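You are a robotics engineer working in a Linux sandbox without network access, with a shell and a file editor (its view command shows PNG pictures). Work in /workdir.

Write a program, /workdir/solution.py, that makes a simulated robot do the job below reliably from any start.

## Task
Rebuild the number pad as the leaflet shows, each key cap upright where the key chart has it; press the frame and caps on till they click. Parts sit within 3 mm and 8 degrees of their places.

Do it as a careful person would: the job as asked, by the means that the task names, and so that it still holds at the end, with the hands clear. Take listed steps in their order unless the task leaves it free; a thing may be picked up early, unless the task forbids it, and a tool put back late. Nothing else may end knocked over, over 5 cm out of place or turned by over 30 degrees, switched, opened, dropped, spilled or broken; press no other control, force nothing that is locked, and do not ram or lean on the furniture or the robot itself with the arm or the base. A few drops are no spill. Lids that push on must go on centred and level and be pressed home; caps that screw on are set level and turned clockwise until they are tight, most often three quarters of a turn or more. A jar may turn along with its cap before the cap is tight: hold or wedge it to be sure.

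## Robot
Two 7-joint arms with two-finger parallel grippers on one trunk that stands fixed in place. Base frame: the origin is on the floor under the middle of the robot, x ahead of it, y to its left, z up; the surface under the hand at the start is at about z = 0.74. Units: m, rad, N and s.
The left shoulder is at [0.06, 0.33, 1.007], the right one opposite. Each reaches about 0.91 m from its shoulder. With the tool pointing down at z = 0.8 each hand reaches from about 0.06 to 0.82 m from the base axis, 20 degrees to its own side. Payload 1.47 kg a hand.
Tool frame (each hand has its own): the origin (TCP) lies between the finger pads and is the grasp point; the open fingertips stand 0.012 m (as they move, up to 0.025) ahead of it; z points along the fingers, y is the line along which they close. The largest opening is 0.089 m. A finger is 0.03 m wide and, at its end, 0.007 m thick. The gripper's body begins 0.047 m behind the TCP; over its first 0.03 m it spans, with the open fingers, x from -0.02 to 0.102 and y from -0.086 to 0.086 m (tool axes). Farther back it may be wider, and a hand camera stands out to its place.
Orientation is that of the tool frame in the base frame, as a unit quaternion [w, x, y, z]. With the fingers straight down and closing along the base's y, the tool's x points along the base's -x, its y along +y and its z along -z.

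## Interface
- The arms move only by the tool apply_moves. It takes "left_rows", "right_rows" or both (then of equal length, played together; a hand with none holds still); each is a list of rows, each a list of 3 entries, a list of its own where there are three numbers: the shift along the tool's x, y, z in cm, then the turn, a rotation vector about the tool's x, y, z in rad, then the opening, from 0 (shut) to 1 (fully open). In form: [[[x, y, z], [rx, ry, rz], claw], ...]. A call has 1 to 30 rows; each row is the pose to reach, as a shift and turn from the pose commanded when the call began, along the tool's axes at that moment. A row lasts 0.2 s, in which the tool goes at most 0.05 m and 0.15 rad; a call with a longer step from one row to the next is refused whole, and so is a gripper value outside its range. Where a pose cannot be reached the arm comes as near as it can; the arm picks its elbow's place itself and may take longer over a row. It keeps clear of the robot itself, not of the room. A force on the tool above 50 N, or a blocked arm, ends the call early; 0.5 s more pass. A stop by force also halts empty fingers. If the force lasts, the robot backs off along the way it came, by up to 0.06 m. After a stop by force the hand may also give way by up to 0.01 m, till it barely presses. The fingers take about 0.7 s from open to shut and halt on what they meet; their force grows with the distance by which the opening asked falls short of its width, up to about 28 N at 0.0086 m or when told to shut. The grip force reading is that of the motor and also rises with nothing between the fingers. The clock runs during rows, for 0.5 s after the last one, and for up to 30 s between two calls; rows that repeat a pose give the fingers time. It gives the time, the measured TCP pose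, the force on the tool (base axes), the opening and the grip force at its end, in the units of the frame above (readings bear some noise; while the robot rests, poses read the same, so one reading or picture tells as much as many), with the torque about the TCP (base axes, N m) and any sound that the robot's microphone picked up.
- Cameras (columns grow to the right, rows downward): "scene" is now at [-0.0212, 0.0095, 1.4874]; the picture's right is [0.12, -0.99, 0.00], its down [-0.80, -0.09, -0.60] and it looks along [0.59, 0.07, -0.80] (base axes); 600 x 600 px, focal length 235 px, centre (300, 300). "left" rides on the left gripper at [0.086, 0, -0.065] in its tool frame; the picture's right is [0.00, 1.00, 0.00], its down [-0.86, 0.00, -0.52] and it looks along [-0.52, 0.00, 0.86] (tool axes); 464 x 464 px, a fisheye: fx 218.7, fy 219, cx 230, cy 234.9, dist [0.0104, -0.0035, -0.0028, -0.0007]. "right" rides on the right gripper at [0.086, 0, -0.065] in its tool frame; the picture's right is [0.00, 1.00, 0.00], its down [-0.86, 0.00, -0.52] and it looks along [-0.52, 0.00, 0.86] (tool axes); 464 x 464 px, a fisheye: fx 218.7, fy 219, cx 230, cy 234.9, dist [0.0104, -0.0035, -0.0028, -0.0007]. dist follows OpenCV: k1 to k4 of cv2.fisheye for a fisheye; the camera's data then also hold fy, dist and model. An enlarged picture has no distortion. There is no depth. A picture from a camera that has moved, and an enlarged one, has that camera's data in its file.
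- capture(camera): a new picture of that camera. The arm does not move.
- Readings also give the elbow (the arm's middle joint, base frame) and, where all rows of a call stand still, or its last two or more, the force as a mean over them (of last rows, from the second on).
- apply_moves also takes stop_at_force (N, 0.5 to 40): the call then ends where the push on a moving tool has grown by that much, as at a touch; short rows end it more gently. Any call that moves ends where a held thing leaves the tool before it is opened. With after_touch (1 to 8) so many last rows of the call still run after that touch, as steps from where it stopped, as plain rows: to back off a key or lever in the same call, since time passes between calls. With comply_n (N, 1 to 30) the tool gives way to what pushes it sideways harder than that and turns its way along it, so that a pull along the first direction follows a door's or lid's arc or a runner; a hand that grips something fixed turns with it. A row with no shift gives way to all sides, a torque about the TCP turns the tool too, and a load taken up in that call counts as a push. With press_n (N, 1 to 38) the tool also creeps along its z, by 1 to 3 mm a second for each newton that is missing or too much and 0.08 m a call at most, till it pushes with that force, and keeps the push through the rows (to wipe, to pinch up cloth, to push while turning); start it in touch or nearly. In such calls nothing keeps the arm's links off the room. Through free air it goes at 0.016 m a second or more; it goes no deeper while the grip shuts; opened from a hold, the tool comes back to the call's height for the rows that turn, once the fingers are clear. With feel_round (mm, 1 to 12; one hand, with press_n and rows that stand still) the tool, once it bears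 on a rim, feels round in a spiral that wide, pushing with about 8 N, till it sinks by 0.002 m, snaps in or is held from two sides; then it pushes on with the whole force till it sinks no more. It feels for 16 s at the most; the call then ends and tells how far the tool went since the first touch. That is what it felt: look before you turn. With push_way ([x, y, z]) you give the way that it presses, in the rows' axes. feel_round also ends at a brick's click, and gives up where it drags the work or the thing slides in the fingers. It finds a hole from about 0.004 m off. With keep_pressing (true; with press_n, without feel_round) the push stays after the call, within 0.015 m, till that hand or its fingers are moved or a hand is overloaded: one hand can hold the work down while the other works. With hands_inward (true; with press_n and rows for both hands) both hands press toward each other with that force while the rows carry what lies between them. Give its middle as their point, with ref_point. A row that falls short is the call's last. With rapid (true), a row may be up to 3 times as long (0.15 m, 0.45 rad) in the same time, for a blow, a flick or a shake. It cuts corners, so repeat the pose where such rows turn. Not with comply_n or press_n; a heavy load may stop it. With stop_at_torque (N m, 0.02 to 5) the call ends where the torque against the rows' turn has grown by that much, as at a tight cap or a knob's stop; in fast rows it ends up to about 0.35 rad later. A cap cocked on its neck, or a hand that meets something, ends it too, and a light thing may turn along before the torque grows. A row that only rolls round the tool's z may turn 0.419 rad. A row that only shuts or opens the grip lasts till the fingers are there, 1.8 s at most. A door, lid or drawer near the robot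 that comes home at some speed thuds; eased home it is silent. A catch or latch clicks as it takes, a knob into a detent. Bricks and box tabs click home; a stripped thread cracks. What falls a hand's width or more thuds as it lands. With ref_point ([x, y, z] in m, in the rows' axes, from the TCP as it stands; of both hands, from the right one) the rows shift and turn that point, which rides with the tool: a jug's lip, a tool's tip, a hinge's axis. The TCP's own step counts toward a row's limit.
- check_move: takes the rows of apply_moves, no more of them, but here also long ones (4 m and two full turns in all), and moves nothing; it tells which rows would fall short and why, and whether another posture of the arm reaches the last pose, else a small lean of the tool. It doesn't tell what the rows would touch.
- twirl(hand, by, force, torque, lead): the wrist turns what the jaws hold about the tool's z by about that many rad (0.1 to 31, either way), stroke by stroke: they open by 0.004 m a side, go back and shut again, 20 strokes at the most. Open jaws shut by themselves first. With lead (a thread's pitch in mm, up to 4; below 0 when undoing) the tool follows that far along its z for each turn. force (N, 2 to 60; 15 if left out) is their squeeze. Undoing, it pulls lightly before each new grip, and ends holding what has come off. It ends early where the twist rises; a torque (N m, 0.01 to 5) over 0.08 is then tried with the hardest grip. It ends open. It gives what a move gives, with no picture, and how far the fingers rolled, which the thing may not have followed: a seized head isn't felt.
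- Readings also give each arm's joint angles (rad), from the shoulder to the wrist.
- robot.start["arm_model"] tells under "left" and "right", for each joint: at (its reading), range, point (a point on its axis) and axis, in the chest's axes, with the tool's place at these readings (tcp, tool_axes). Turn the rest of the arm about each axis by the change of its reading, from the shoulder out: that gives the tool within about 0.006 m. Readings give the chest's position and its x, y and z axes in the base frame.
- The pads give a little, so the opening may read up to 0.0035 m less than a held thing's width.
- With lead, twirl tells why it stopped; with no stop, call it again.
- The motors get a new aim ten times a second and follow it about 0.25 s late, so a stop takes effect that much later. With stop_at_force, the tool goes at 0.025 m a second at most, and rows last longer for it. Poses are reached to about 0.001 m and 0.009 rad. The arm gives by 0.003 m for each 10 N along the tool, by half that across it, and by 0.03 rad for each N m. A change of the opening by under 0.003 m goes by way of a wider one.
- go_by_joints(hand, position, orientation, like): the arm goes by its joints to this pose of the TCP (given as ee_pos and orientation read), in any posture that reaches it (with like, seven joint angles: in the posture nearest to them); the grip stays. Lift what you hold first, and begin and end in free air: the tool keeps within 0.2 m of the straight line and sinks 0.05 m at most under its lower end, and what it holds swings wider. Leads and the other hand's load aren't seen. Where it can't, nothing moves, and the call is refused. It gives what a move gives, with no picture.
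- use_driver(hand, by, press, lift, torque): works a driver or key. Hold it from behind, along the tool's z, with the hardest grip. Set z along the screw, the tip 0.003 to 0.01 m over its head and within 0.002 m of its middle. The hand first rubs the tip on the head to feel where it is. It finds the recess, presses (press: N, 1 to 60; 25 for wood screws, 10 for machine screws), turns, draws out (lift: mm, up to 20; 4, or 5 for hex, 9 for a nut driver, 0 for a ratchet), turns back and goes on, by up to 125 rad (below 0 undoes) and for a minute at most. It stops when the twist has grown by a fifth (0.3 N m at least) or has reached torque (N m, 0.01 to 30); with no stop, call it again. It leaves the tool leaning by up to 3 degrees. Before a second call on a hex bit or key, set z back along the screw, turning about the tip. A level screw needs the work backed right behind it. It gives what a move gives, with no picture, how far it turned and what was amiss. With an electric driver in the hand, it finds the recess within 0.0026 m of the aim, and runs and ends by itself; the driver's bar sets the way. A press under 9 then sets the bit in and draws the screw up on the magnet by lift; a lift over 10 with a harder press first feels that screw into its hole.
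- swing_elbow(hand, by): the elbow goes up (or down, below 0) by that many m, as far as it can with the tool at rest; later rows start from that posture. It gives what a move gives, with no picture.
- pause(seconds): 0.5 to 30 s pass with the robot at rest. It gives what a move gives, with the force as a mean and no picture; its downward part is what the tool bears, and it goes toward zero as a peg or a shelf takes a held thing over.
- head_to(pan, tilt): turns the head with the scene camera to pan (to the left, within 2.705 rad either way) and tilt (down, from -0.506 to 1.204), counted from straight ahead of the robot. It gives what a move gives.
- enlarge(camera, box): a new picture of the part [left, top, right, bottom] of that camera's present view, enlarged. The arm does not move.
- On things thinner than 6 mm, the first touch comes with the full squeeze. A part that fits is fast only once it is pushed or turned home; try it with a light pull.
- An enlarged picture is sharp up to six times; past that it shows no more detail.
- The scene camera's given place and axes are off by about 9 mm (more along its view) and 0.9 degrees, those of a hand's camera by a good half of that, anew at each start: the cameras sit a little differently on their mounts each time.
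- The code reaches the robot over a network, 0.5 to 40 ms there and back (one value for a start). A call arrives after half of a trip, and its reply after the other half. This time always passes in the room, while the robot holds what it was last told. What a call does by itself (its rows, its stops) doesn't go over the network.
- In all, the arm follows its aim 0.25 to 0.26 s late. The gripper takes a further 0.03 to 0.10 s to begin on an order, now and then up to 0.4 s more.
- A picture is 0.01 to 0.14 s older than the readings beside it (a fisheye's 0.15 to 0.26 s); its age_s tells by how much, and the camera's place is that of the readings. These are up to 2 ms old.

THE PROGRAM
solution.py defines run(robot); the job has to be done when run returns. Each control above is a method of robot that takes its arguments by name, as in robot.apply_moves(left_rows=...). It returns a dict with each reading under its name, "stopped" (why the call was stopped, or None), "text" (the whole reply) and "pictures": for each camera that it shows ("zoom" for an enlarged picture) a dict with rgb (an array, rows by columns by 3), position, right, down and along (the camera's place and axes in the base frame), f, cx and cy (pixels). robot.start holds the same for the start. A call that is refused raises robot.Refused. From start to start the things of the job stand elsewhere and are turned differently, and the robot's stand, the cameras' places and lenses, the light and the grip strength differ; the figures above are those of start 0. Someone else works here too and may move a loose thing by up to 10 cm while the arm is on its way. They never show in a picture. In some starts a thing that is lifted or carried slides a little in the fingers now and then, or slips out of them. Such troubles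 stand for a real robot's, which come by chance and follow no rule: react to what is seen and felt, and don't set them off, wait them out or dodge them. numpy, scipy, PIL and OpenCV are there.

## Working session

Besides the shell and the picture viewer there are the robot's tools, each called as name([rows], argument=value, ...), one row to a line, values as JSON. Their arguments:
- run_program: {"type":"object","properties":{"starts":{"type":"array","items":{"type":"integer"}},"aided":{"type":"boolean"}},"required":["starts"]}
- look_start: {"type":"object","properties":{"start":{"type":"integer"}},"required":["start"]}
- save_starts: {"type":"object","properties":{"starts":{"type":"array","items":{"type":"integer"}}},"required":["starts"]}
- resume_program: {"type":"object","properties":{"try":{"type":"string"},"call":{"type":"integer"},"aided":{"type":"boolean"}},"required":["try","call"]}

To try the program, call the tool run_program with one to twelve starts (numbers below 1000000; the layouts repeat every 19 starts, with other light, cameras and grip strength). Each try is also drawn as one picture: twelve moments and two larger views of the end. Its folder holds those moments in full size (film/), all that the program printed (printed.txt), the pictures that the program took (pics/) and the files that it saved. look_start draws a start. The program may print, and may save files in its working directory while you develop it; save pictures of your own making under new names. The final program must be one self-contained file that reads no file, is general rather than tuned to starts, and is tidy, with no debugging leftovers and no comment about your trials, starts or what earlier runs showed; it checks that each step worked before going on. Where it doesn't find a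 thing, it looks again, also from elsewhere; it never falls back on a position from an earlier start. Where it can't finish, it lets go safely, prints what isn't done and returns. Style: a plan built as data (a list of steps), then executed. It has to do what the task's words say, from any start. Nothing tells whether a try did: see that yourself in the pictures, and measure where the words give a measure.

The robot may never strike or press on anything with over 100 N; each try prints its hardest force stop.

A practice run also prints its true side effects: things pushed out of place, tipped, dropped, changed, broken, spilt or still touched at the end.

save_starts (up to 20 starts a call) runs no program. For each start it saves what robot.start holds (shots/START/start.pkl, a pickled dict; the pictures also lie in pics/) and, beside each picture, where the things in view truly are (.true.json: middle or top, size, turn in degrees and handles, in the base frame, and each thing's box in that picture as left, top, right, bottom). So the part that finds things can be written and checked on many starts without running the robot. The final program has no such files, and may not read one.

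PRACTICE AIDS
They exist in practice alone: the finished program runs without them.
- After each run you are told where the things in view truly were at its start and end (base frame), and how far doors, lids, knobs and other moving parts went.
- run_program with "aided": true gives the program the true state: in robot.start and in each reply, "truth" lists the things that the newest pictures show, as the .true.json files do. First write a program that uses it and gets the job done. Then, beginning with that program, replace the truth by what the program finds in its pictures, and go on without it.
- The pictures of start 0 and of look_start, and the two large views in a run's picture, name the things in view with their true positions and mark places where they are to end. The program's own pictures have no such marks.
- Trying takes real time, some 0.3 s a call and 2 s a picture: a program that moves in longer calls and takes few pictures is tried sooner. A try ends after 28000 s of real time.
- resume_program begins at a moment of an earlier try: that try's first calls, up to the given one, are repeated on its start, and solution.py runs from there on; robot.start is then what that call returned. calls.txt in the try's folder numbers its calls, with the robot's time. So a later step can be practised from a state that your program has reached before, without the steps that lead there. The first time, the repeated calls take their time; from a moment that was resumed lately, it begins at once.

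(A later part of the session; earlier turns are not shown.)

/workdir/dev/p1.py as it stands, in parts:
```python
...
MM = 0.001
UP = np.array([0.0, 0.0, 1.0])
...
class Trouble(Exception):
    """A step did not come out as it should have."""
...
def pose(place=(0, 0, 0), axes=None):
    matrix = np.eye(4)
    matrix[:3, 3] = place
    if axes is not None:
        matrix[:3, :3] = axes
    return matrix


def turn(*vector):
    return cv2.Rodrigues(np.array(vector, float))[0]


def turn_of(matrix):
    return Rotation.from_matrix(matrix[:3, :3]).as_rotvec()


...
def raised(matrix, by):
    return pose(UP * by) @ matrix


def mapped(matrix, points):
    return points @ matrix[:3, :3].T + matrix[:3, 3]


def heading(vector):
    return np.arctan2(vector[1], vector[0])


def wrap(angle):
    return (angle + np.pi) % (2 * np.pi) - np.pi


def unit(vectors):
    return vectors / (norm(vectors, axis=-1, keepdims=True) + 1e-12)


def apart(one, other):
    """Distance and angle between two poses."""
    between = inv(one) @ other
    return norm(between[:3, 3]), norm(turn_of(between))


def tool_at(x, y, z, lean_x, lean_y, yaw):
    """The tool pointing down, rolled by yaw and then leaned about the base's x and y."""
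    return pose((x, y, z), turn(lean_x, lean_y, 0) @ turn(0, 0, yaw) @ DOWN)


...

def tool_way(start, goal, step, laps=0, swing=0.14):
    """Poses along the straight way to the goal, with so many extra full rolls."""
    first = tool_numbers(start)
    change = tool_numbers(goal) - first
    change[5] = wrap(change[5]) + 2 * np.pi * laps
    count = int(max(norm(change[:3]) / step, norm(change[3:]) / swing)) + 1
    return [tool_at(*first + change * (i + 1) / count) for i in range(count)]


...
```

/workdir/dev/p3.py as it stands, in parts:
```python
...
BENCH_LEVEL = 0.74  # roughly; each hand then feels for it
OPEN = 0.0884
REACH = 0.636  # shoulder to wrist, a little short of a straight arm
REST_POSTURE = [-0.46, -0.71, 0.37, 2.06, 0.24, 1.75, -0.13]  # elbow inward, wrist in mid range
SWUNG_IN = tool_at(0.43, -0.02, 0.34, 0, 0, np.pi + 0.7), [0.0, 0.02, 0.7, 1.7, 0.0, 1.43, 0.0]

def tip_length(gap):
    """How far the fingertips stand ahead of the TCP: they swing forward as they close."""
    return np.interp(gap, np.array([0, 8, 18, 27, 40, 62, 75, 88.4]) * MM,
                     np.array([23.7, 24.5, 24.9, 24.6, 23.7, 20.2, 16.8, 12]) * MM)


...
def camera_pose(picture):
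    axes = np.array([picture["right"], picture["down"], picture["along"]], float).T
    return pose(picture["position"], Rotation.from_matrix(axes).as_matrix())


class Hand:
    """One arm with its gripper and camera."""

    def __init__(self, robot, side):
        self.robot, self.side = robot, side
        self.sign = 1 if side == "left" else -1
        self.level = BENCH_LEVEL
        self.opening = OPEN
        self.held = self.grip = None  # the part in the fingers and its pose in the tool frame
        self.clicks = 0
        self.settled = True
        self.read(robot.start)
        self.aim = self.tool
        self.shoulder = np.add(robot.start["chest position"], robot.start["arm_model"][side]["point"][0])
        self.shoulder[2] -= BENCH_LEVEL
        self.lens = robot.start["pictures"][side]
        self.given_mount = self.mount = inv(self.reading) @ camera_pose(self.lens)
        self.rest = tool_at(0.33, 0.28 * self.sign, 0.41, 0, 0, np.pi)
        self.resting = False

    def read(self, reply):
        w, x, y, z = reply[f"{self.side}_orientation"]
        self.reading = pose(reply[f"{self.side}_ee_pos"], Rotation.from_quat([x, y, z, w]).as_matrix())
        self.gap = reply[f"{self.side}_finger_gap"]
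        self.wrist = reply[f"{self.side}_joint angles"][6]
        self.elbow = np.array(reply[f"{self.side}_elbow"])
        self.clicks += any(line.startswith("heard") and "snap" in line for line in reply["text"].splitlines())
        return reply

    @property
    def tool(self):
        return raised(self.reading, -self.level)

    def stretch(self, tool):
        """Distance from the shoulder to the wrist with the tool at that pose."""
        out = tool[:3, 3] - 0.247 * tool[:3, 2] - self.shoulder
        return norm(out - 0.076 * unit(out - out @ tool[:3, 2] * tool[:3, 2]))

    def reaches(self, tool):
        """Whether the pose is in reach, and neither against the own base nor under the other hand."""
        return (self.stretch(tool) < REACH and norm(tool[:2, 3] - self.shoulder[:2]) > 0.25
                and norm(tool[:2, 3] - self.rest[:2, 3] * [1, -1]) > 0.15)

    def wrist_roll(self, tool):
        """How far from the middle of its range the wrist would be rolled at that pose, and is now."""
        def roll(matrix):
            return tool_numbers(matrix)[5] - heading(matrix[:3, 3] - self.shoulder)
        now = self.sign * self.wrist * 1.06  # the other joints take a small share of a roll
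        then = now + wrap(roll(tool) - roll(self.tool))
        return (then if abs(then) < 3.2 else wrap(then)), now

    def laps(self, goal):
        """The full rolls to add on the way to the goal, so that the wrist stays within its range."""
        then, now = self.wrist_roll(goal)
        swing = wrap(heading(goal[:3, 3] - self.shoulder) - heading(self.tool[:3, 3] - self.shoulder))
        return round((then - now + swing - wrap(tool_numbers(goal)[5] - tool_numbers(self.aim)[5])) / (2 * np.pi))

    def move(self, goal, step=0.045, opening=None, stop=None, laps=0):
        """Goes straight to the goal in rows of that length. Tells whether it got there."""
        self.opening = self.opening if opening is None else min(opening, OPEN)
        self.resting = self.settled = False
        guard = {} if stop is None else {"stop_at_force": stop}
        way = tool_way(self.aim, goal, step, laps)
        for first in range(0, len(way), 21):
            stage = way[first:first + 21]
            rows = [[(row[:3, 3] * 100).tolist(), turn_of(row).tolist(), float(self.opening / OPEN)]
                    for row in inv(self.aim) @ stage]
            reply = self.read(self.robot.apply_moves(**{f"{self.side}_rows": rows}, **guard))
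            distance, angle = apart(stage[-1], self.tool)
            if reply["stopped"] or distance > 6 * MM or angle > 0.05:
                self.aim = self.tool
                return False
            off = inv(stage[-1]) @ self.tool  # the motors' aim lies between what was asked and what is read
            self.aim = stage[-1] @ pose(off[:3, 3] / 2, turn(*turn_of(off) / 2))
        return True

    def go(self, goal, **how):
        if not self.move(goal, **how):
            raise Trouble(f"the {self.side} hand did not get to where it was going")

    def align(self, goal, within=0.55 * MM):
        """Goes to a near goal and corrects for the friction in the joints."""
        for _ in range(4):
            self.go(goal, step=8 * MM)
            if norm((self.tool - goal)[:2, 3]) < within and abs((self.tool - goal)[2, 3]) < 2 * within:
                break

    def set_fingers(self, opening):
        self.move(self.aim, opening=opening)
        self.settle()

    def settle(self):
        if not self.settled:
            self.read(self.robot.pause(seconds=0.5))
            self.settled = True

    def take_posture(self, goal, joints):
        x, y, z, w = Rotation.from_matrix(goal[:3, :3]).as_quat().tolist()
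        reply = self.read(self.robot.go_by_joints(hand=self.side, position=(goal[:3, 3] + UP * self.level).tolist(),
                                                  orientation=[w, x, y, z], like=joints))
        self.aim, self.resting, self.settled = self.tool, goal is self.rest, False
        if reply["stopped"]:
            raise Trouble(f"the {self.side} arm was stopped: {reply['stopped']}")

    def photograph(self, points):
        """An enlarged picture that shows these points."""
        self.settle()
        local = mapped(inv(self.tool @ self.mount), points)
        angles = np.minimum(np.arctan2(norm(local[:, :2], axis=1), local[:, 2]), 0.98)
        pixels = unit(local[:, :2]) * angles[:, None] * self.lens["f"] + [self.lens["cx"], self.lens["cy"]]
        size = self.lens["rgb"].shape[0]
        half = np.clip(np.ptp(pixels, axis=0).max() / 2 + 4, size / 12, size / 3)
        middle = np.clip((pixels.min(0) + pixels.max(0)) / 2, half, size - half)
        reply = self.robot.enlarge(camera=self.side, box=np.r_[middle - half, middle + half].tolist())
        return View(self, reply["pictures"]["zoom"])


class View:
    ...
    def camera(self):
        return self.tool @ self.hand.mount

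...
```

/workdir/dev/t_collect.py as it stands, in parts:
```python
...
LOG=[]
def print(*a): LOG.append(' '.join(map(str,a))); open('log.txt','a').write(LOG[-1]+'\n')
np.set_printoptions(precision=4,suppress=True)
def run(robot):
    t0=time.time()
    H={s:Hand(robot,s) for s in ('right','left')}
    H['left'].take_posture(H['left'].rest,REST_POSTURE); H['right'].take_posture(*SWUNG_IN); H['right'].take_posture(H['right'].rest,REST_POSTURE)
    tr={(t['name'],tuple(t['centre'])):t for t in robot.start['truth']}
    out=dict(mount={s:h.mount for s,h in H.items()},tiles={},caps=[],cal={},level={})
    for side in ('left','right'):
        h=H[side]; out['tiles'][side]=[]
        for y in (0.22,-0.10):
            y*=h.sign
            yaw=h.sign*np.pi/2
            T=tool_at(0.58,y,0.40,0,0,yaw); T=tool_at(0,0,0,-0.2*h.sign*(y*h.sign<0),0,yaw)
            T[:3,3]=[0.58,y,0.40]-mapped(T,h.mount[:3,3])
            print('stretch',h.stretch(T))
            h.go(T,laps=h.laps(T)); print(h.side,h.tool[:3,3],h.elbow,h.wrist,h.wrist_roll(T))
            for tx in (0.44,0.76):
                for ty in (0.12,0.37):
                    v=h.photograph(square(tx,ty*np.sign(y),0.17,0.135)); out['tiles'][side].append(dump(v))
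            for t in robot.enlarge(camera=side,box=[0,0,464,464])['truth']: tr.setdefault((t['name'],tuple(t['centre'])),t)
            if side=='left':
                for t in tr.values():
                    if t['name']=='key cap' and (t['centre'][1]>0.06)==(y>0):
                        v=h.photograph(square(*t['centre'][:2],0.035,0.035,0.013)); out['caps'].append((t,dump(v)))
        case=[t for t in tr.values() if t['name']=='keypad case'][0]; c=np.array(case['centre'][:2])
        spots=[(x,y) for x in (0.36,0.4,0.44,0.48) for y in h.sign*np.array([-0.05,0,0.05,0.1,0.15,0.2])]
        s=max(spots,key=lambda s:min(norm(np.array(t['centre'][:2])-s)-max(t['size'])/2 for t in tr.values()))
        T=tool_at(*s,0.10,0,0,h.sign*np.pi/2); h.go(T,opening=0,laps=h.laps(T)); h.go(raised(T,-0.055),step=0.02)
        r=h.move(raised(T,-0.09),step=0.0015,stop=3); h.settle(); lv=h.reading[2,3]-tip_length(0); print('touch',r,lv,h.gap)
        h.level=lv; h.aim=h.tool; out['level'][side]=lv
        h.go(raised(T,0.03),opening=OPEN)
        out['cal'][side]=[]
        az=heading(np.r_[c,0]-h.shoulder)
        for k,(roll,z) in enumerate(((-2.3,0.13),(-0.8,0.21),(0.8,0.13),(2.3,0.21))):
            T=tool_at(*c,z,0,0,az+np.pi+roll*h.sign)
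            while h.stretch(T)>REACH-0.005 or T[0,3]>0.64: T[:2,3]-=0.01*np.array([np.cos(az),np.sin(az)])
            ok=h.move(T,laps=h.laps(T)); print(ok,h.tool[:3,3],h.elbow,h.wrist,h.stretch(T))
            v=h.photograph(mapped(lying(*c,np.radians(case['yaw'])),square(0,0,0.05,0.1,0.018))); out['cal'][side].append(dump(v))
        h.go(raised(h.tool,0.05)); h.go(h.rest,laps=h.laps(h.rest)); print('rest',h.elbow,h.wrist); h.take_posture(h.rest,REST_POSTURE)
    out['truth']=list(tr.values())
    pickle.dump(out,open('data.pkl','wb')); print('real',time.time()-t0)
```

run_program(starts=[3,20,21,12], aided=true)

```text
start 3: the program crashed; ended at 88 s after 83 calls; force stops 0; side effects: none; picture: runs/014_start3/film.png
truly, at the start (base frame, m): keypad case middle [0.597, 0.053, 0.753], turned -94.0 degrees; switch board middle [0.697, 0.174, 0.746], turned -92.0 degrees; top frame middle [0.725, 0.322, 0.752], turned -87.0 degrees; key cap middle [0.653, -0.228, 0.746], turned 59.0 degrees; key cap middle [0.745, 0.061, 0.746], turned 84.0 degrees; key cap middle [0.77, -0.107, 0.746], turned 103.0 degrees; key cap middle [0.824, -0.133, 0.746], turned -165.0 degrees; key cap middle [0.807, -0.045, 0.746], turned 150.0 degrees; key cap middle [0.679, -0.109, 0.746], turned -96.0 degrees; key cap middle [0.532, 0.19, 0.746], turned -156.0 degrees; key cap middle [0.707, -0.155, 0.746], turned -24.0 degrees; key cap middle [0.581, -0.091, 0.746], turned 86.0 degrees; key cap middle [0.532, -0.052, 0.746], turned 83.0 degrees; key cap middle [0.815, 0.054, 0.746], turned 50.0 degrees; key cap middle [0.743, -0.05, 0.746], turned 149.0 degrees; key cap middle [0.815, 0.152, 0.746], turned 106.0 degrees
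truly, at the end (base frame, m): keypad case middle [0.597, 0.053, 0.753], turned -94.0 degrees; switch board middle [0.697, 0.174, 0.746], turned -92.0 degrees; top frame middle [0.725, 0.322, 0.752], turned -87.0 degrees; key cap middle [0.653, -0.228, 0.746], turned 59.0 degrees; key cap middle [0.745, 0.061, 0.746], turned 84.0 degrees; key cap middle [0.77, -0.107, 0.746], turned 103.0 degrees; key cap middle [0.824, -0.133, 0.746], turned -165.0 degrees; key cap middle [0.807, -0.045, 0.746], turned 150.0 degrees; key cap middle [0.679, -0.109, 0.746], turned -96.0 degrees; key cap middle [0.532, 0.19, 0.746], turned -156.0 degrees; key cap middle [0.707, -0.155, 0.746], turned -24.0 degrees; key cap middle [0.581, -0.091, 0.746], turned 86.0 degrees; key cap middle [0.532, -0.052, 0.746], turned 83.0 degrees; key cap middle [0.815, 0.054, 0.746], turned 50.0 degrees; key cap middle [0.743, -0.05, 0.746], turned 149.0 degrees; key cap middle [0.815, 0.152, 0.746], turned 106.0 degrees
Traceback (most recent call last):
  File "solution.py", line 340, in run
    h.go(raised(h.tool,0.05)); h.go(h.rest,laps=h.laps(h.rest)); print('rest',h.elbow,h.wrist); h.take_posture(h.rest,REST_POSTURE)
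                               ~~~~^^^^^^^^^^^^^^^^^^^^^^^^^^^^
  File "solution.py", line 232, in go
    raise Trouble(f"the {self.side} hand did not get to where it was going")
<run_path>.Trouble: the right hand did not get to where it was going

start 20: the program ran to its end; ended at 89 s after 84 calls; force stops 0; side effects: none; picture: runs/014_start20/film.png
truly, at the start (base frame, m): keypad case middle [0.475, -0.213, 0.753], turned 104.0 degrees; switch board middle [0.532, 0.151, 0.746], turned -58.0 degrees; top frame middle [0.685, 0.314, 0.752], turned -111.0 degrees; key cap middle [0.516, -0.108, 0.746], turned 9.0 degrees; key cap middle [0.736, -0.274, 0.746], turned 155.0 degrees; key cap middle [0.83, -0.114, 0.746], turned 146.0 degrees; key cap middle [0.571, 0.013, 0.746], turned 174.0 degrees; key cap middle [0.744, -0.08, 0.746], turned 145.0 degrees; key cap middle [0.779, 0.065, 0.746], turned -160.0 degrees; key cap middle [0.709, -0.23, 0.746], turned -79.0 degrees; key cap middle [0.733, 0.191, 0.746], turned -144.0 degrees; key cap middle [0.62, -0.171, 0.746], turned -113.0 degrees; key cap middle [0.73, 0.055, 0.746], turned 144.0 degrees; key cap middle [0.537, -0.022, 0.746], turned 82.0 degrees; key cap middle [0.584, -0.03, 0.746], turned -90.0 degrees; key cap middle [0.644, 0.031, 0.746], turned 74.0 degrees
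truly, at the end (base frame, m): keypad case middle [0.475, -0.213, 0.753], turned 104.0 degrees; switch board middle [0.532, 0.151, 0.746], turned -58.0 degrees; top frame middle [0.685, 0.314, 0.752], turned -111.0 degrees; key cap middle [0.516, -0.108, 0.746], turned 9.0 degrees; key cap middle [0.736, -0.274, 0.746], turned 155.0 degrees; key cap middle [0.83, -0.114, 0.746], turned 146.0 degrees; key cap middle [0.571, 0.013, 0.746], turned 174.0 degrees; key cap middle [0.744, -0.08, 0.746], turned 145.0 degrees; key cap middle [0.779, 0.065, 0.746], turned -160.0 degrees; key cap middle [0.709, -0.23, 0.746], turned -79.0 degrees; key cap middle [0.733, 0.191, 0.746], turned -144.0 degrees; key cap middle [0.62, -0.171, 0.746], turned -113.0 degrees; key cap middle [0.73, 0.055, 0.746], turned 144.0 degrees; key cap middle [0.537, -0.022, 0.746], turned 82.0 degrees; key cap middle [0.584, -0.03, 0.746], turned -90.0 degrees; key cap middle [0.644, 0.031, 0.746], turned 74.0 degrees

start 21: the program ran to its end; ended at 86 s after 84 calls; force stops 0; side effects: none; picture: runs/014_start21/film.png
truly, at the start (base frame, m): keypad case middle [0.653, -0.051, 0.753], turned -106.0 degrees; switch board middle [0.566, 0.069, 0.746], turned -86.0 degrees; top frame middle [0.65, 0.175, 0.752], turned -93.0 degrees; key cap middle [0.5, -0.12, 0.746], turned 164.0 degrees; key cap middle [0.523, -0.225, 0.746], turned 134.0 degrees; key cap middle [0.475, -0.181, 0.746], turned 180.0 degrees; key cap middle [0.665, -0.263, 0.746], turned 91.0 degrees; key cap middle [0.408, -0.077, 0.746], turned -46.0 degrees; key cap middle [0.488, -0.349, 0.746], turned -75.0 degrees; key cap middle [0.606, -0.207, 0.746], turned 43.0 degrees; key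 cap middle [0.433, -0.313, 0.746], turned -15.0 degrees; key cap middle [0.58, -0.354, 0.746], turned 67.0 degrees; key cap middle [0.449, -0.231, 0.746], turned 37.0 degrees; key cap middle [0.677, -0.181, 0.746], turned 21.0 degrees; key cap middle [0.476, -0.075, 0.746], turned -32.0 degrees; key cap middle [0.374, -0.282, 0.746], turned -84.0 degrees
truly, at the end (base frame, m): keypad case middle [0.653, -0.051, 0.753], turned -106.0 degrees; switch board middle [0.566, 0.069, 0.746], turned -86.0 degrees; top frame middle [0.65, 0.175, 0.752], turned -93.0 degrees; key cap middle [0.5, -0.12, 0.746], turned 164.0 degrees; key cap middle [0.523, -0.225, 0.746], turned 134.0 degrees; key cap middle [0.475, -0.181, 0.746], turned 180.0 degrees; key cap middle [0.665, -0.263, 0.746], turned 91.0 degrees; key cap middle [0.408, -0.077, 0.746], turned -46.0 degrees; key cap middle [0.488, -0.349, 0.746], turned -75.0 degrees; key cap middle [0.606, -0.207, 0.746], turned 43.0 degrees; key cap middle [0.433, -0.313, 0.746], turned -15.0 degrees; key cap middle [0.58, -0.354, 0.746], turned 67.0 degrees; key cap middle [0.449, -0.231, 0.746], turned 37.0 degrees; key cap middle [0.677, -0.181, 0.746], turned 21.0 degrees; key cap middle [0.476, -0.075, 0.746], turned -32.0 degrees; key cap middle [0.374, -0.282, 0.746], turned -84.0 degrees

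start 12: the program crashed; ended at 86 s after 83 calls; force stops 0; side effects: none; picture: runs/014_start12/film.png
truly, at the start (base frame, m): keypad case middle [0.701, 0.027, 0.753], turned -88.0 degrees; switch board middle [0.698, 0.164, 0.746], turned -94.0 degrees; top frame middle [0.67, 0.307, 0.752], turned 97.0 degrees; key cap middle [0.802, 0.101, 0.746], turned 78.0 degrees; key cap middle [0.754, -0.245, 0.746], turned 9.0 degrees; key cap middle [0.574, 0.211, 0.746], turned 170.0 degrees; key cap middle [0.737, -0.131, 0.746], turned 41.0 degrees; key cap middle [0.636, -0.092, 0.746], turned 16.0 degrees; key cap middle [0.549, 0.077, 0.746], turned 131.0 degrees; key cap middle [0.712, -0.3, 0.746], turned 129.0 degrees; key cap middle [0.778, -0.195, 0.746], turned 154.0 degrees; key cap middle [0.437, -0.084, 0.746], turned 171.0 degrees; key cap middle [0.517, 0.013, 0.746], turned -34.0 degrees; key cap middle [0.551, -0.106, 0.746], turned 131.0 degrees; key cap middle [0.763, -0.048, 0.746], turned 154.0 degrees; key cap middle [0.61, -0.23, 0.746], turned 90.0 degrees
truly, at the end (base frame, m): keypad case middle [0.701, 0.027, 0.753], turned -88.0 degrees; switch board middle [0.698, 0.164, 0.746], turned -94.0 degrees; top frame middle [0.67, 0.307, 0.752], turned 97.0 degrees; key cap middle [0.802, 0.101, 0.746], turned 78.0 degrees; key cap middle [0.754, -0.245, 0.746], turned 9.0 degrees; key cap middle [0.574, 0.211, 0.746], turned 170.0 degrees; key cap middle [0.737, -0.131, 0.746], turned 41.0 degrees; key cap middle [0.636, -0.092, 0.746], turned 16.0 degrees; key cap middle [0.549, 0.077, 0.746], turned 131.0 degrees; key cap middle [0.712, -0.3, 0.746], turned 129.0 degrees; key cap middle [0.778, -0.195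, 0.746], turned 154.0 degrees; key cap middle [0.437, -0.084, 0.746], turned 171.0 degrees; key cap middle [0.517, 0.013, 0.746], turned -34.0 degrees; key cap middle [0.551, -0.106, 0.746], turned 131.0 degrees; key cap middle [0.763, -0.048, 0.746], turned 154.0 degrees; key cap middle [0.61, -0.23, 0.746], turned 90.0 degrees
Traceback (most recent call last):
  File "solution.py", line 340, in run
    h.go(raised(h.tool,0.05)); h.go(h.rest,laps=h.laps(h.rest)); print('rest',h.elbow,h.wrist); h.take_posture(h.rest,REST_POSTURE)
                               ~~~~^^^^^^^^^^^^^^^^^^^^^^^^^^^^
  File "solution.py", line 232, in go
    raise Trouble(f"the {self.side} hand did not get to where it was going")
<run_path>.Trouble: the right hand did not get to where it was going
```

```bash
cd /workdir; cat runs/014_start21/log.txt | cut -c1-200; tail -qn1 runs/014*/log.txt; grep -h touch runs/014*/log.txt
```

```text
stretch 0.5448566106593568
left [0.5827 0.3089 0.3347] [0.1592 0.3384 1.2843] -1.494 (np.float64(-1.5798505163904182), -1.5836400000000002)
stretch 0.6015794049169924
left [ 0.5793 -0.0305  0.3202] [0.2373 0.265  1.2361] -0.92 (np.float64(-0.9786343934989823), -0.9752000000000001)
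touch False 0.7407999999999999 0.0
True [ 0.6376 -0.0422  0.1279] [0.3031 0.2217 1.1386] -2.128 0.618603954599377
True [ 0.6273 -0.0328  0.2103] [0.281  0.213  1.1716] -0.721 0.6281557014095025
True [ 0.6363 -0.0401  0.13  ] [0.2786 0.191  1.1505] 0.803 0.618603954599377
True [ 0.6278 -0.0341  0.2095] [0.2598 0.1816 1.168 ] 2.229 0.6281557014095025
rest [-0.0411  0.4379  1.2655] 0.431
stretch 0.5458930916992445
right [ 0.5818 -0.3041  0.3342] [ 0.1591 -0.3367  1.2883] -1.487 (np.float64(1.577093041185214), 1.5762200000000002)
stretch 0.6026181431094468
right [0.5791 0.0281 0.3183] [ 0.2346 -0.2644  1.2365] -0.918 (np.float64(0.9769179514096701), 0.9730800000000001)
touch False 0.7406999999999999 0.0
True [ 0.6354 -0.0592  0.1274] [ 0.2864 -0.2901  1.1931] -2.079 0.5699602255444668
True [ 0.6353 -0.0596  0.211 ] [ 0.263  -0.2666  1.2162] -0.698 0.5906256502241495
True [ 0.6355 -0.0592  0.1305] [ 0.2612 -0.2391  1.2081] 0.812 0.5699602255444668
True [ 0.6338 -0.0592  0.2097] [ 0.2406 -0.2229  1.2206] 2.234 0.5906256502241495
rest [-0.0484 -0.4229  1.2719] 0.386
real 101.05619645118713
True [ 0.639  -0.0046  0.2092] [ 0.2572 -0.1983  1.1835] 2.232 0.6175452067184245
real 108.91233491897583
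real 101.05619645118713
True [0.5963 0.0531 0.2096] [ 0.2332 -0.1787  1.1922] 2.218 0.6137727581948865
touch False 0.7407999999999999 0.0
touch False 0.7407999999999999 0.0
touch False 0.7408999999999999 0.0
touch False 0.7405999999999999 0.0
touch False 0.7407999999999999 0.0
touch False 0.7406999999999999 0.0
touch False 0.7406999999999999 0.0
touch False 0.7406999999999999 0.0
```

```bash
cd /workdir; python3 - <<'E'
s=open('dev/p3.py').read()
a=s.index('REST_POSTURE ='); b=s.index('def tip_length')
s=s[:a]+'''WRIST_RANGE = 2.98


'''+s[b:]
a=s.index('class Hand:'); b=s.index('    def go(self')
s=s[:a]+'''class Hand:
    """One arm with its gripper and camera."""

    def __init__(self, robot, side):
        self.robot, self.side = robot, side
        self.sign = 1 if side == "left" else -1
        self.level = BENCH_LEVEL
        self.opening = OPEN
        self.held = self.grip = None  # the part in the fingers and its pose in the tool frame
        self.clicks = 0
        self.settled = True
        self.read(robot.start)
        self.aim = self.tool
        self.lens = robot.start["pictures"][side]
        self.given_mount = self.mount = inv(self.reading) @ camera_pose(self.lens)
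        self.rest = tool_at(0.28, 0.27 * self.sign, 0.46, 0, 0, np.pi)

        model = robot.start["arm_model"][side]
        chest = raised(pose(robot.start["chest position"], np.transpose(robot.start["chest axes"])), -BENCH_LEVEL)
        self.pivots = mapped(chest, np.array(model["point"]))
        self.axes = unit(np.array(model["axis"]) @ chest[:3, :3].T)
        self.model_joints = np.array(model["at"])
        self.model_tool = chest @ pose(model["tcp"], Rotation.from_matrix(np.transpose(model["tool_axes"])).as_matrix())
        self.shoulder = self.pivots[1]

    def read(self, reply):
        w, x, y, z = reply[f"{self.side}_orientation"]
        self.reading = pose(reply[f"{self.side}_ee_pos"], Rotation.from_quat([x, y, z, w]).as_matrix())
        self.gap = reply[f"{self.side}_finger_gap"]
        self.joints = np.array(reply[f"{self.side}_joint angles"])
        self.clicks += any(line.startswith("heard") and "snap" in line for line in reply["text"].splitlines())
        return reply

    @property
    def tool(self):
        return raised(self.reading, -self.level)

    def forward(self, joints):
        """The tool's pose at these joint angles, with a point on each joint's axis and its direction."""
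        matrix, pivots, axes = np.eye(4), [], []
        for pivot, axis, angle in zip(self.pivots, self.axes, joints - self.model_joints):
            pivots.append(mapped(matrix, pivot))
            axes.append(matrix[:3, :3] @ axis)
            rotation = turn(*axis * angle)
            matrix = matrix @ pose(pivot - rotation @ pivot, rotation)
        return matrix @ self.model_tool, np.array(pivots), np.array(axes)

    def stretch(self, tool):
        """Distance from the shoulder to the wrist with the tool at that pose."""
        out = tool[:3, 3] - 0.247 * tool[:3, 2] - self.shoulder
        return norm(out - 0.076 * unit(out - out @ tool[:3, 2] * tool[:3, 2]))

    def reaches(self, tool):
        """Whether the pose is within the arm's length, and neither at its own base nor under the other hand."""
        return (self.stretch(tool) < REACH and norm(tool[:2, 3] - self.shoulder[:2]) > 0.22
                and norm(tool[:2, 3] - self.rest[:2, 3] * [1, -1]) > 0.17)

    def posture(self, tool):
        """Joint angles for that pose with the elbow up and a little inward, away from the room; or None."""
        out = tool[:3, 3] - 0.247 * tool[:3, 2] - self.shoulder
        twist = np.clip(3.3 * (0.36 - norm(out[:2])), -0.5, 0.4)
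        joints = np.array([-self.sign * heading(out) - twist, 2.5 * (norm(out[:2]) - 0.4), twist, 1.8, 0, 1.1, 0])
        free = [0, 1, 3, 4, 5]
        for _ in range(25):
            now, pivots, axes = self.forward(joints)
            miss = np.r_[tool[:3, 3] - now[:3, 3], 0.3 * np.cross(now[:3, 2], tool[:3, 2])]
            if norm(miss) < 0.2 * MM:
                joints[6] = turn_of(tool @ inv(now)) @ axes[6]
                return joints if abs(joints[6]) < WRIST_RANGE else None
            swing = axes - np.outer(axes @ now[:3, 2], now[:3, 2])
            effect = np.c_[np.cross(axes, now[:3, 3] - pivots), 0.3 * swing][free]
            step = np.linalg.lstsq(effect.T, miss, rcond=None)[0]
            joints[free] += step / max(1, np.abs(step).max() / 0.4)
        return None

    def hop(self, goal, joints):
        """Goes to the goal by its joints, into that posture."""
        x, y, z, w = Rotation.from_matrix(goal[:3, :3]).as_quat().tolist()
        reply = self.read(self.robot.go_by_joints(hand=self.side, position=(goal[:3, 3] + UP * self.level).tolist(),
                                                  orientation=[w, x, y, z], like=joints.tolist()))
        self.aim, self.settled = (self.tool if reply["stopped"] else goal), False
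        if reply["stopped"]:
            raise Trouble(f"the {self.side} arm {reply['stopped']}")

    def move(self, goal, step=0.04, opening=None, stop=None):
        """Goes straight to the goal in rows of that length. Tells whether it got there."""
        self.opening = self.opening if opening is None else min(opening, OPEN)
        self.settled = False
        guard = {} if stop is None else {"stop_at_force": stop}
        way = tool_way(self.aim, goal, step)
        for first in range(0, len(way), 30):
            stage = way[first:first + 30]
            rows = [[(row[:3, 3] * 100).tolist(), turn_of(row).tolist(), float(self.opening / OPEN)]
                    for row in inv(self.aim) @ stage]
            reply = self.read(self.robot.apply_moves(**{f"{self.side}_rows": rows}, **guard))
            distance, angle = apart(stage[-1], self.tool)
            if reply["stopped"] or distance > 6 * MM or angle > 0.05:
                self.aim = self.tool
                return False
            off = inv(stage[-1]) @ self.tool  # the motors' aim lies between what was asked and what is read
            self.aim = stage[-1] @ pose(off[:3, 3] / 2, turn(*turn_of(off) / 2))
        return True

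'''+s[b:]
a=s.index('    def take_posture'); b=s.index('    def photograph')
s=s[:a]+s[b:]
open('dev/p3.py','w').write(s)
s=open('dev/p1.py').read()
s=s.replace('''def tool_way(start, goal, step, laps=0, swing=0.14):
    """Poses along the straight way to the goal, with so many extra full rolls."""''','''def tool_way(start, goal, step, swing=0.12):
    """Poses along the straight way to the goal, no farther apart than step and swing."""''').replace("wrap(change[5]) + 2 * np.pi * laps","wrap(change[5])")
open('dev/p1.py','w').write(s)
s=open('dev/t_collect.py').read()
s=s.replace("    H['left'].take_posture(H['left'].rest,REST_POSTURE); H['right'].take_posture(*SWUNG_IN); H['right'].take_posture(H['right'].rest,REST_POSTURE)","    J(H['left'],H['left'].rest); H['right'].hop(tool_at(0.43, -0.02, 0.34, 0, 0, np.pi + 0.7), np.array([0.0, 0.02, 0.7, 1.7, 0.0, 1.43, 0.0])); J(H['right'],H['right'].rest)")
s=s.replace("h.go(T,laps=h.laps(T)); print(h.side,h.tool[:3,3],h.elbow,h.wrist,h.wrist_roll(T))","J(h,T)")
s=s.replace("h.go(T,opening=0,laps=h.laps(T)); h.go(raised(T,-0.055),step=0.02)","J(h,raised(T,0.05)); h.go(raised(T,-0.055),step=0.02,opening=0)")
s=s.replace("ok=h.move(T,laps=h.laps(T)); print(ok,h.tool[:3,3],h.elbow,h.wrist,h.stretch(T))","J(h,T)")
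s=s.replace("h.go(raised(h.tool,0.05)); h.go(h.rest,laps=h.laps(h.rest)); print('rest',h.elbow,h.wrist); h.take_posture(h.rest,REST_POSTURE)","J(h,h.rest)")
s=s.replace("def run(robot):\n","def J(h,T):\n    q=h.posture(T); t=time.time(); q0=h.joints; h.hop(T,q); P=np.array([h.forward(q0+(q-q0)*u)[0][:3,3] for u in np.linspace(0,1,11)])\n    print(h.side,T[:3,3],(h.tool-T)[:3,3]*1000,q,np.abs(h.joints-q).max().round(3),'minz',P[:,2].min().round(3),round(time.time()-t,1))\ndef run(robot):\n")
open('dev/t_collect.py','w').write(s)
E
cat dev/p1.py dev/p3.py dev/t_collect.py > solution.py; python3 - <<'E'
exec(open('/workdir/solution.py').read().replace('def print(','def _p('))
class R: start=pickle.load(open('/workdir/shots/0/start.pkl','rb'))
for s in ('left','right'):
    h=Hand(R,s); print(h.posture(h.rest), h.forward(h.posture(h.rest))[1][3])
    t=time.time(); n=0;bad=0
    rng=np.random.default_rng(0)
    for i in range(400):
        T=tool_at(rng.uniform(.3,.85),rng.uniform(-.4,.4),rng.uniform(0,.2),*(rng.uniform(-.5,.5,2)*(i%2)),rng.uniform(-3.2,3.2))
        if h.reaches(T):
            n+=1; q=h.posture(T)
            if q is None: bad+=1
            else:
                d=apart(h.forward(q)[0],T); assert d[0]<1e-3 and d[1]<2e-3,d
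                if q[3]<0.5 or abs(q[4])>1.5 or q[5]<0.15: print(q,h.stretch(T))
    print(n,bad,(time.time()-t)/n)
E
```

```text
[-0.6919 -0.8422  0.4     1.9247  0.3248  1.9973 -0.2789] [-0.0704  0.1952  0.4981]
[-0.0322  0.1621  0.2208  2.6787 -1.5031  0.1527  0.2254] 0.22450058145122803
[-0.4771 -0.1288  0.4     3.0646  0.2218  0.1286  1.3204] 0.16075564438659018
[ 0.141   0.0282  0.1037  2.743  -0.1035  0.0407 -0.3538] 0.256689696401106
209 6 0.001206972952664754
[-0.6908 -0.8422  0.4     1.9246  0.3248  1.9973 -0.2779] [-0.0705 -0.1956  0.4982]
[ 0.572   0.2933  0.1863  2.7638  0.4187 -0.403  -2.1581] 0.24520862852784447
[ 0.8763  0.4292 -0.2621  2.279  -0.7797  0.1163  0.5705] 0.37031125519600266
[ 1.2533  0.4292 -0.2189  2.3459  0.6829  0.1391 -1.2241] 0.3561848618160543
[ 0.1002  0.297   0.0323  2.4441 -1.6487  0.23    0.6637] 0.28567261120439297
[-0.2464  0.3783  0.4     3.0863 -0.2757 -0.8558 -1.8589] 0.152288194431334
[ 0.6685  0.2596  0.0668  2.6613  0.0712 -0.3638  2.8488] 0.2803859974452742
204 11 0.001225146592832079
```

```bash
cd /workdir; ls; ls dev; cat dev/p1.py
```

```text
dev
lib0.py
mont.py
pics
pr.sh
runs
shots
solution.py
start0
base.py
p1.py
p3.py
t_collect.py
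"""Rebuilds the number pad: switch board onto the case, frame on top, then the thirteen key caps.

Everything is found with the hand cameras. Poses are 4 x 4 matrices in the base frame, lowered so
that the bench top is z = 0. A part's own frame has its origin under its middle and y toward NUM.
"""
import itertools

import cv2
import numpy as np
from numpy.linalg import inv, norm
from scipy import ndimage, optimize
from scipy.spatial.transform import Rotation

MM = 0.001
UP = np.array([0.0, 0.0, 1.0])
DOWN = np.diag([-1.0, 1.0, -1.0])  # tool axes with the fingers straight down


class Trouble(Exception):
    """A step did not come out as it should have."""


# ---------------------------------------------------------------------------------------- geometry

def pose(place=(0, 0, 0), axes=None):
    matrix = np.eye(4)
    matrix[:3, 3] = place
    if axes is not None:
        matrix[:3, :3] = axes
    return matrix


def turn(*vector):
    return cv2.Rodrigues(np.array(vector, float))[0]


def turn_of(matrix):
    return Rotation.from_matrix(matrix[:3, :3]).as_rotvec()


def lying(x, y, yaw, z=0.0):
    return pose((x, y, z), turn(0, 0, yaw))


def raised(matrix, by):
    return pose(UP * by) @ matrix


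def mapped(matrix, points):
    return points @ matrix[:3, :3].T + matrix[:3, 3]


def heading(vector):
    return np.arctan2(vector[1], vector[0])


def wrap(angle):
    return (angle + np.pi) % (2 * np.pi) - np.pi


def unit(vectors):
    return vectors / (norm(vectors, axis=-1, keepdims=True) + 1e-12)


def apart(one, other):
    """Distance and angle between two poses."""
    between = inv(one) @ other
    return norm(between[:3, 3]), norm(turn_of(between))


def tool_at(x, y, z, lean_x, lean_y, yaw):
    """The tool pointing down, rolled by yaw and then leaned about the base's x and y."""
    return pose((x, y, z), turn(lean_x, lean_y, 0) @ turn(0, 0, yaw) @ DOWN)


def tool_numbers(tool):
    """The inverse of tool_at."""
    axis = np.cross(-UP, tool[:3, 2])
    lean = unit(axis) * np.arctan2(norm(axis), -tool[2, 2])
    return np.r_[tool[:3, 3], lean[:2], heading(-turn(*-lean) @ tool[:3, 0])]


def tool_way(start, goal, step, swing=0.12):
    """Poses along the straight way to the goal, no farther apart than step and swing."""
    first = tool_numbers(start)
    change = tool_numbers(goal) - first
    change[5] = wrap(change[5])
    count = int(max(norm(change[:3]) / step, norm(change[3:]) / swing)) + 1
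    return [tool_at(*first + change * (i + 1) / count) for i in range(count)]


def box(width, length, bottom, top, x=0.0, y=0.0):
    """Lower and upper corner of a box whose measures are given in mm."""
    return np.array([[x - width / 2, y - length / 2, bottom], [x + width / 2, y + length / 2, top]]) * MM


def corners(block):
    return np.array(list(itertools.product(*block.T)))


def skin(blocks):
    """Points spread over the faces of the boxes."""
    points = []
    for low, high in blocks:
        counts = np.clip((high - low) // (5 * MM) + 2, 2, np.maximum(7, (high - low) // (12 * MM))).astype(int)
        grid = np.stack(np.meshgrid(*map(np.linspace, low, high, counts)), -1).reshape(-1, 3)
        points.append(grid[((grid == low) | (grid == high)).any(1)])
    return np.vstack(points)


def hidden(points, eye, frame, blocks):
    """Which points the boxes, standing in that frame, hide from the eye."""
    start = mapped(inv(frame), eye)
    way = (mapped(inv(frame), points) - start)[:, None, None] + 1e-9
    cuts = (np.array(blocks) - start) / way
    enters, leaves = cuts.min(2).max(2), cuts.max(2).min(2)
    return ((enters < leaves) & (enters > 0) & (enters < 1 - 1.2 * MM / norm(way[:, 0], axis=2))).any(1)
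```

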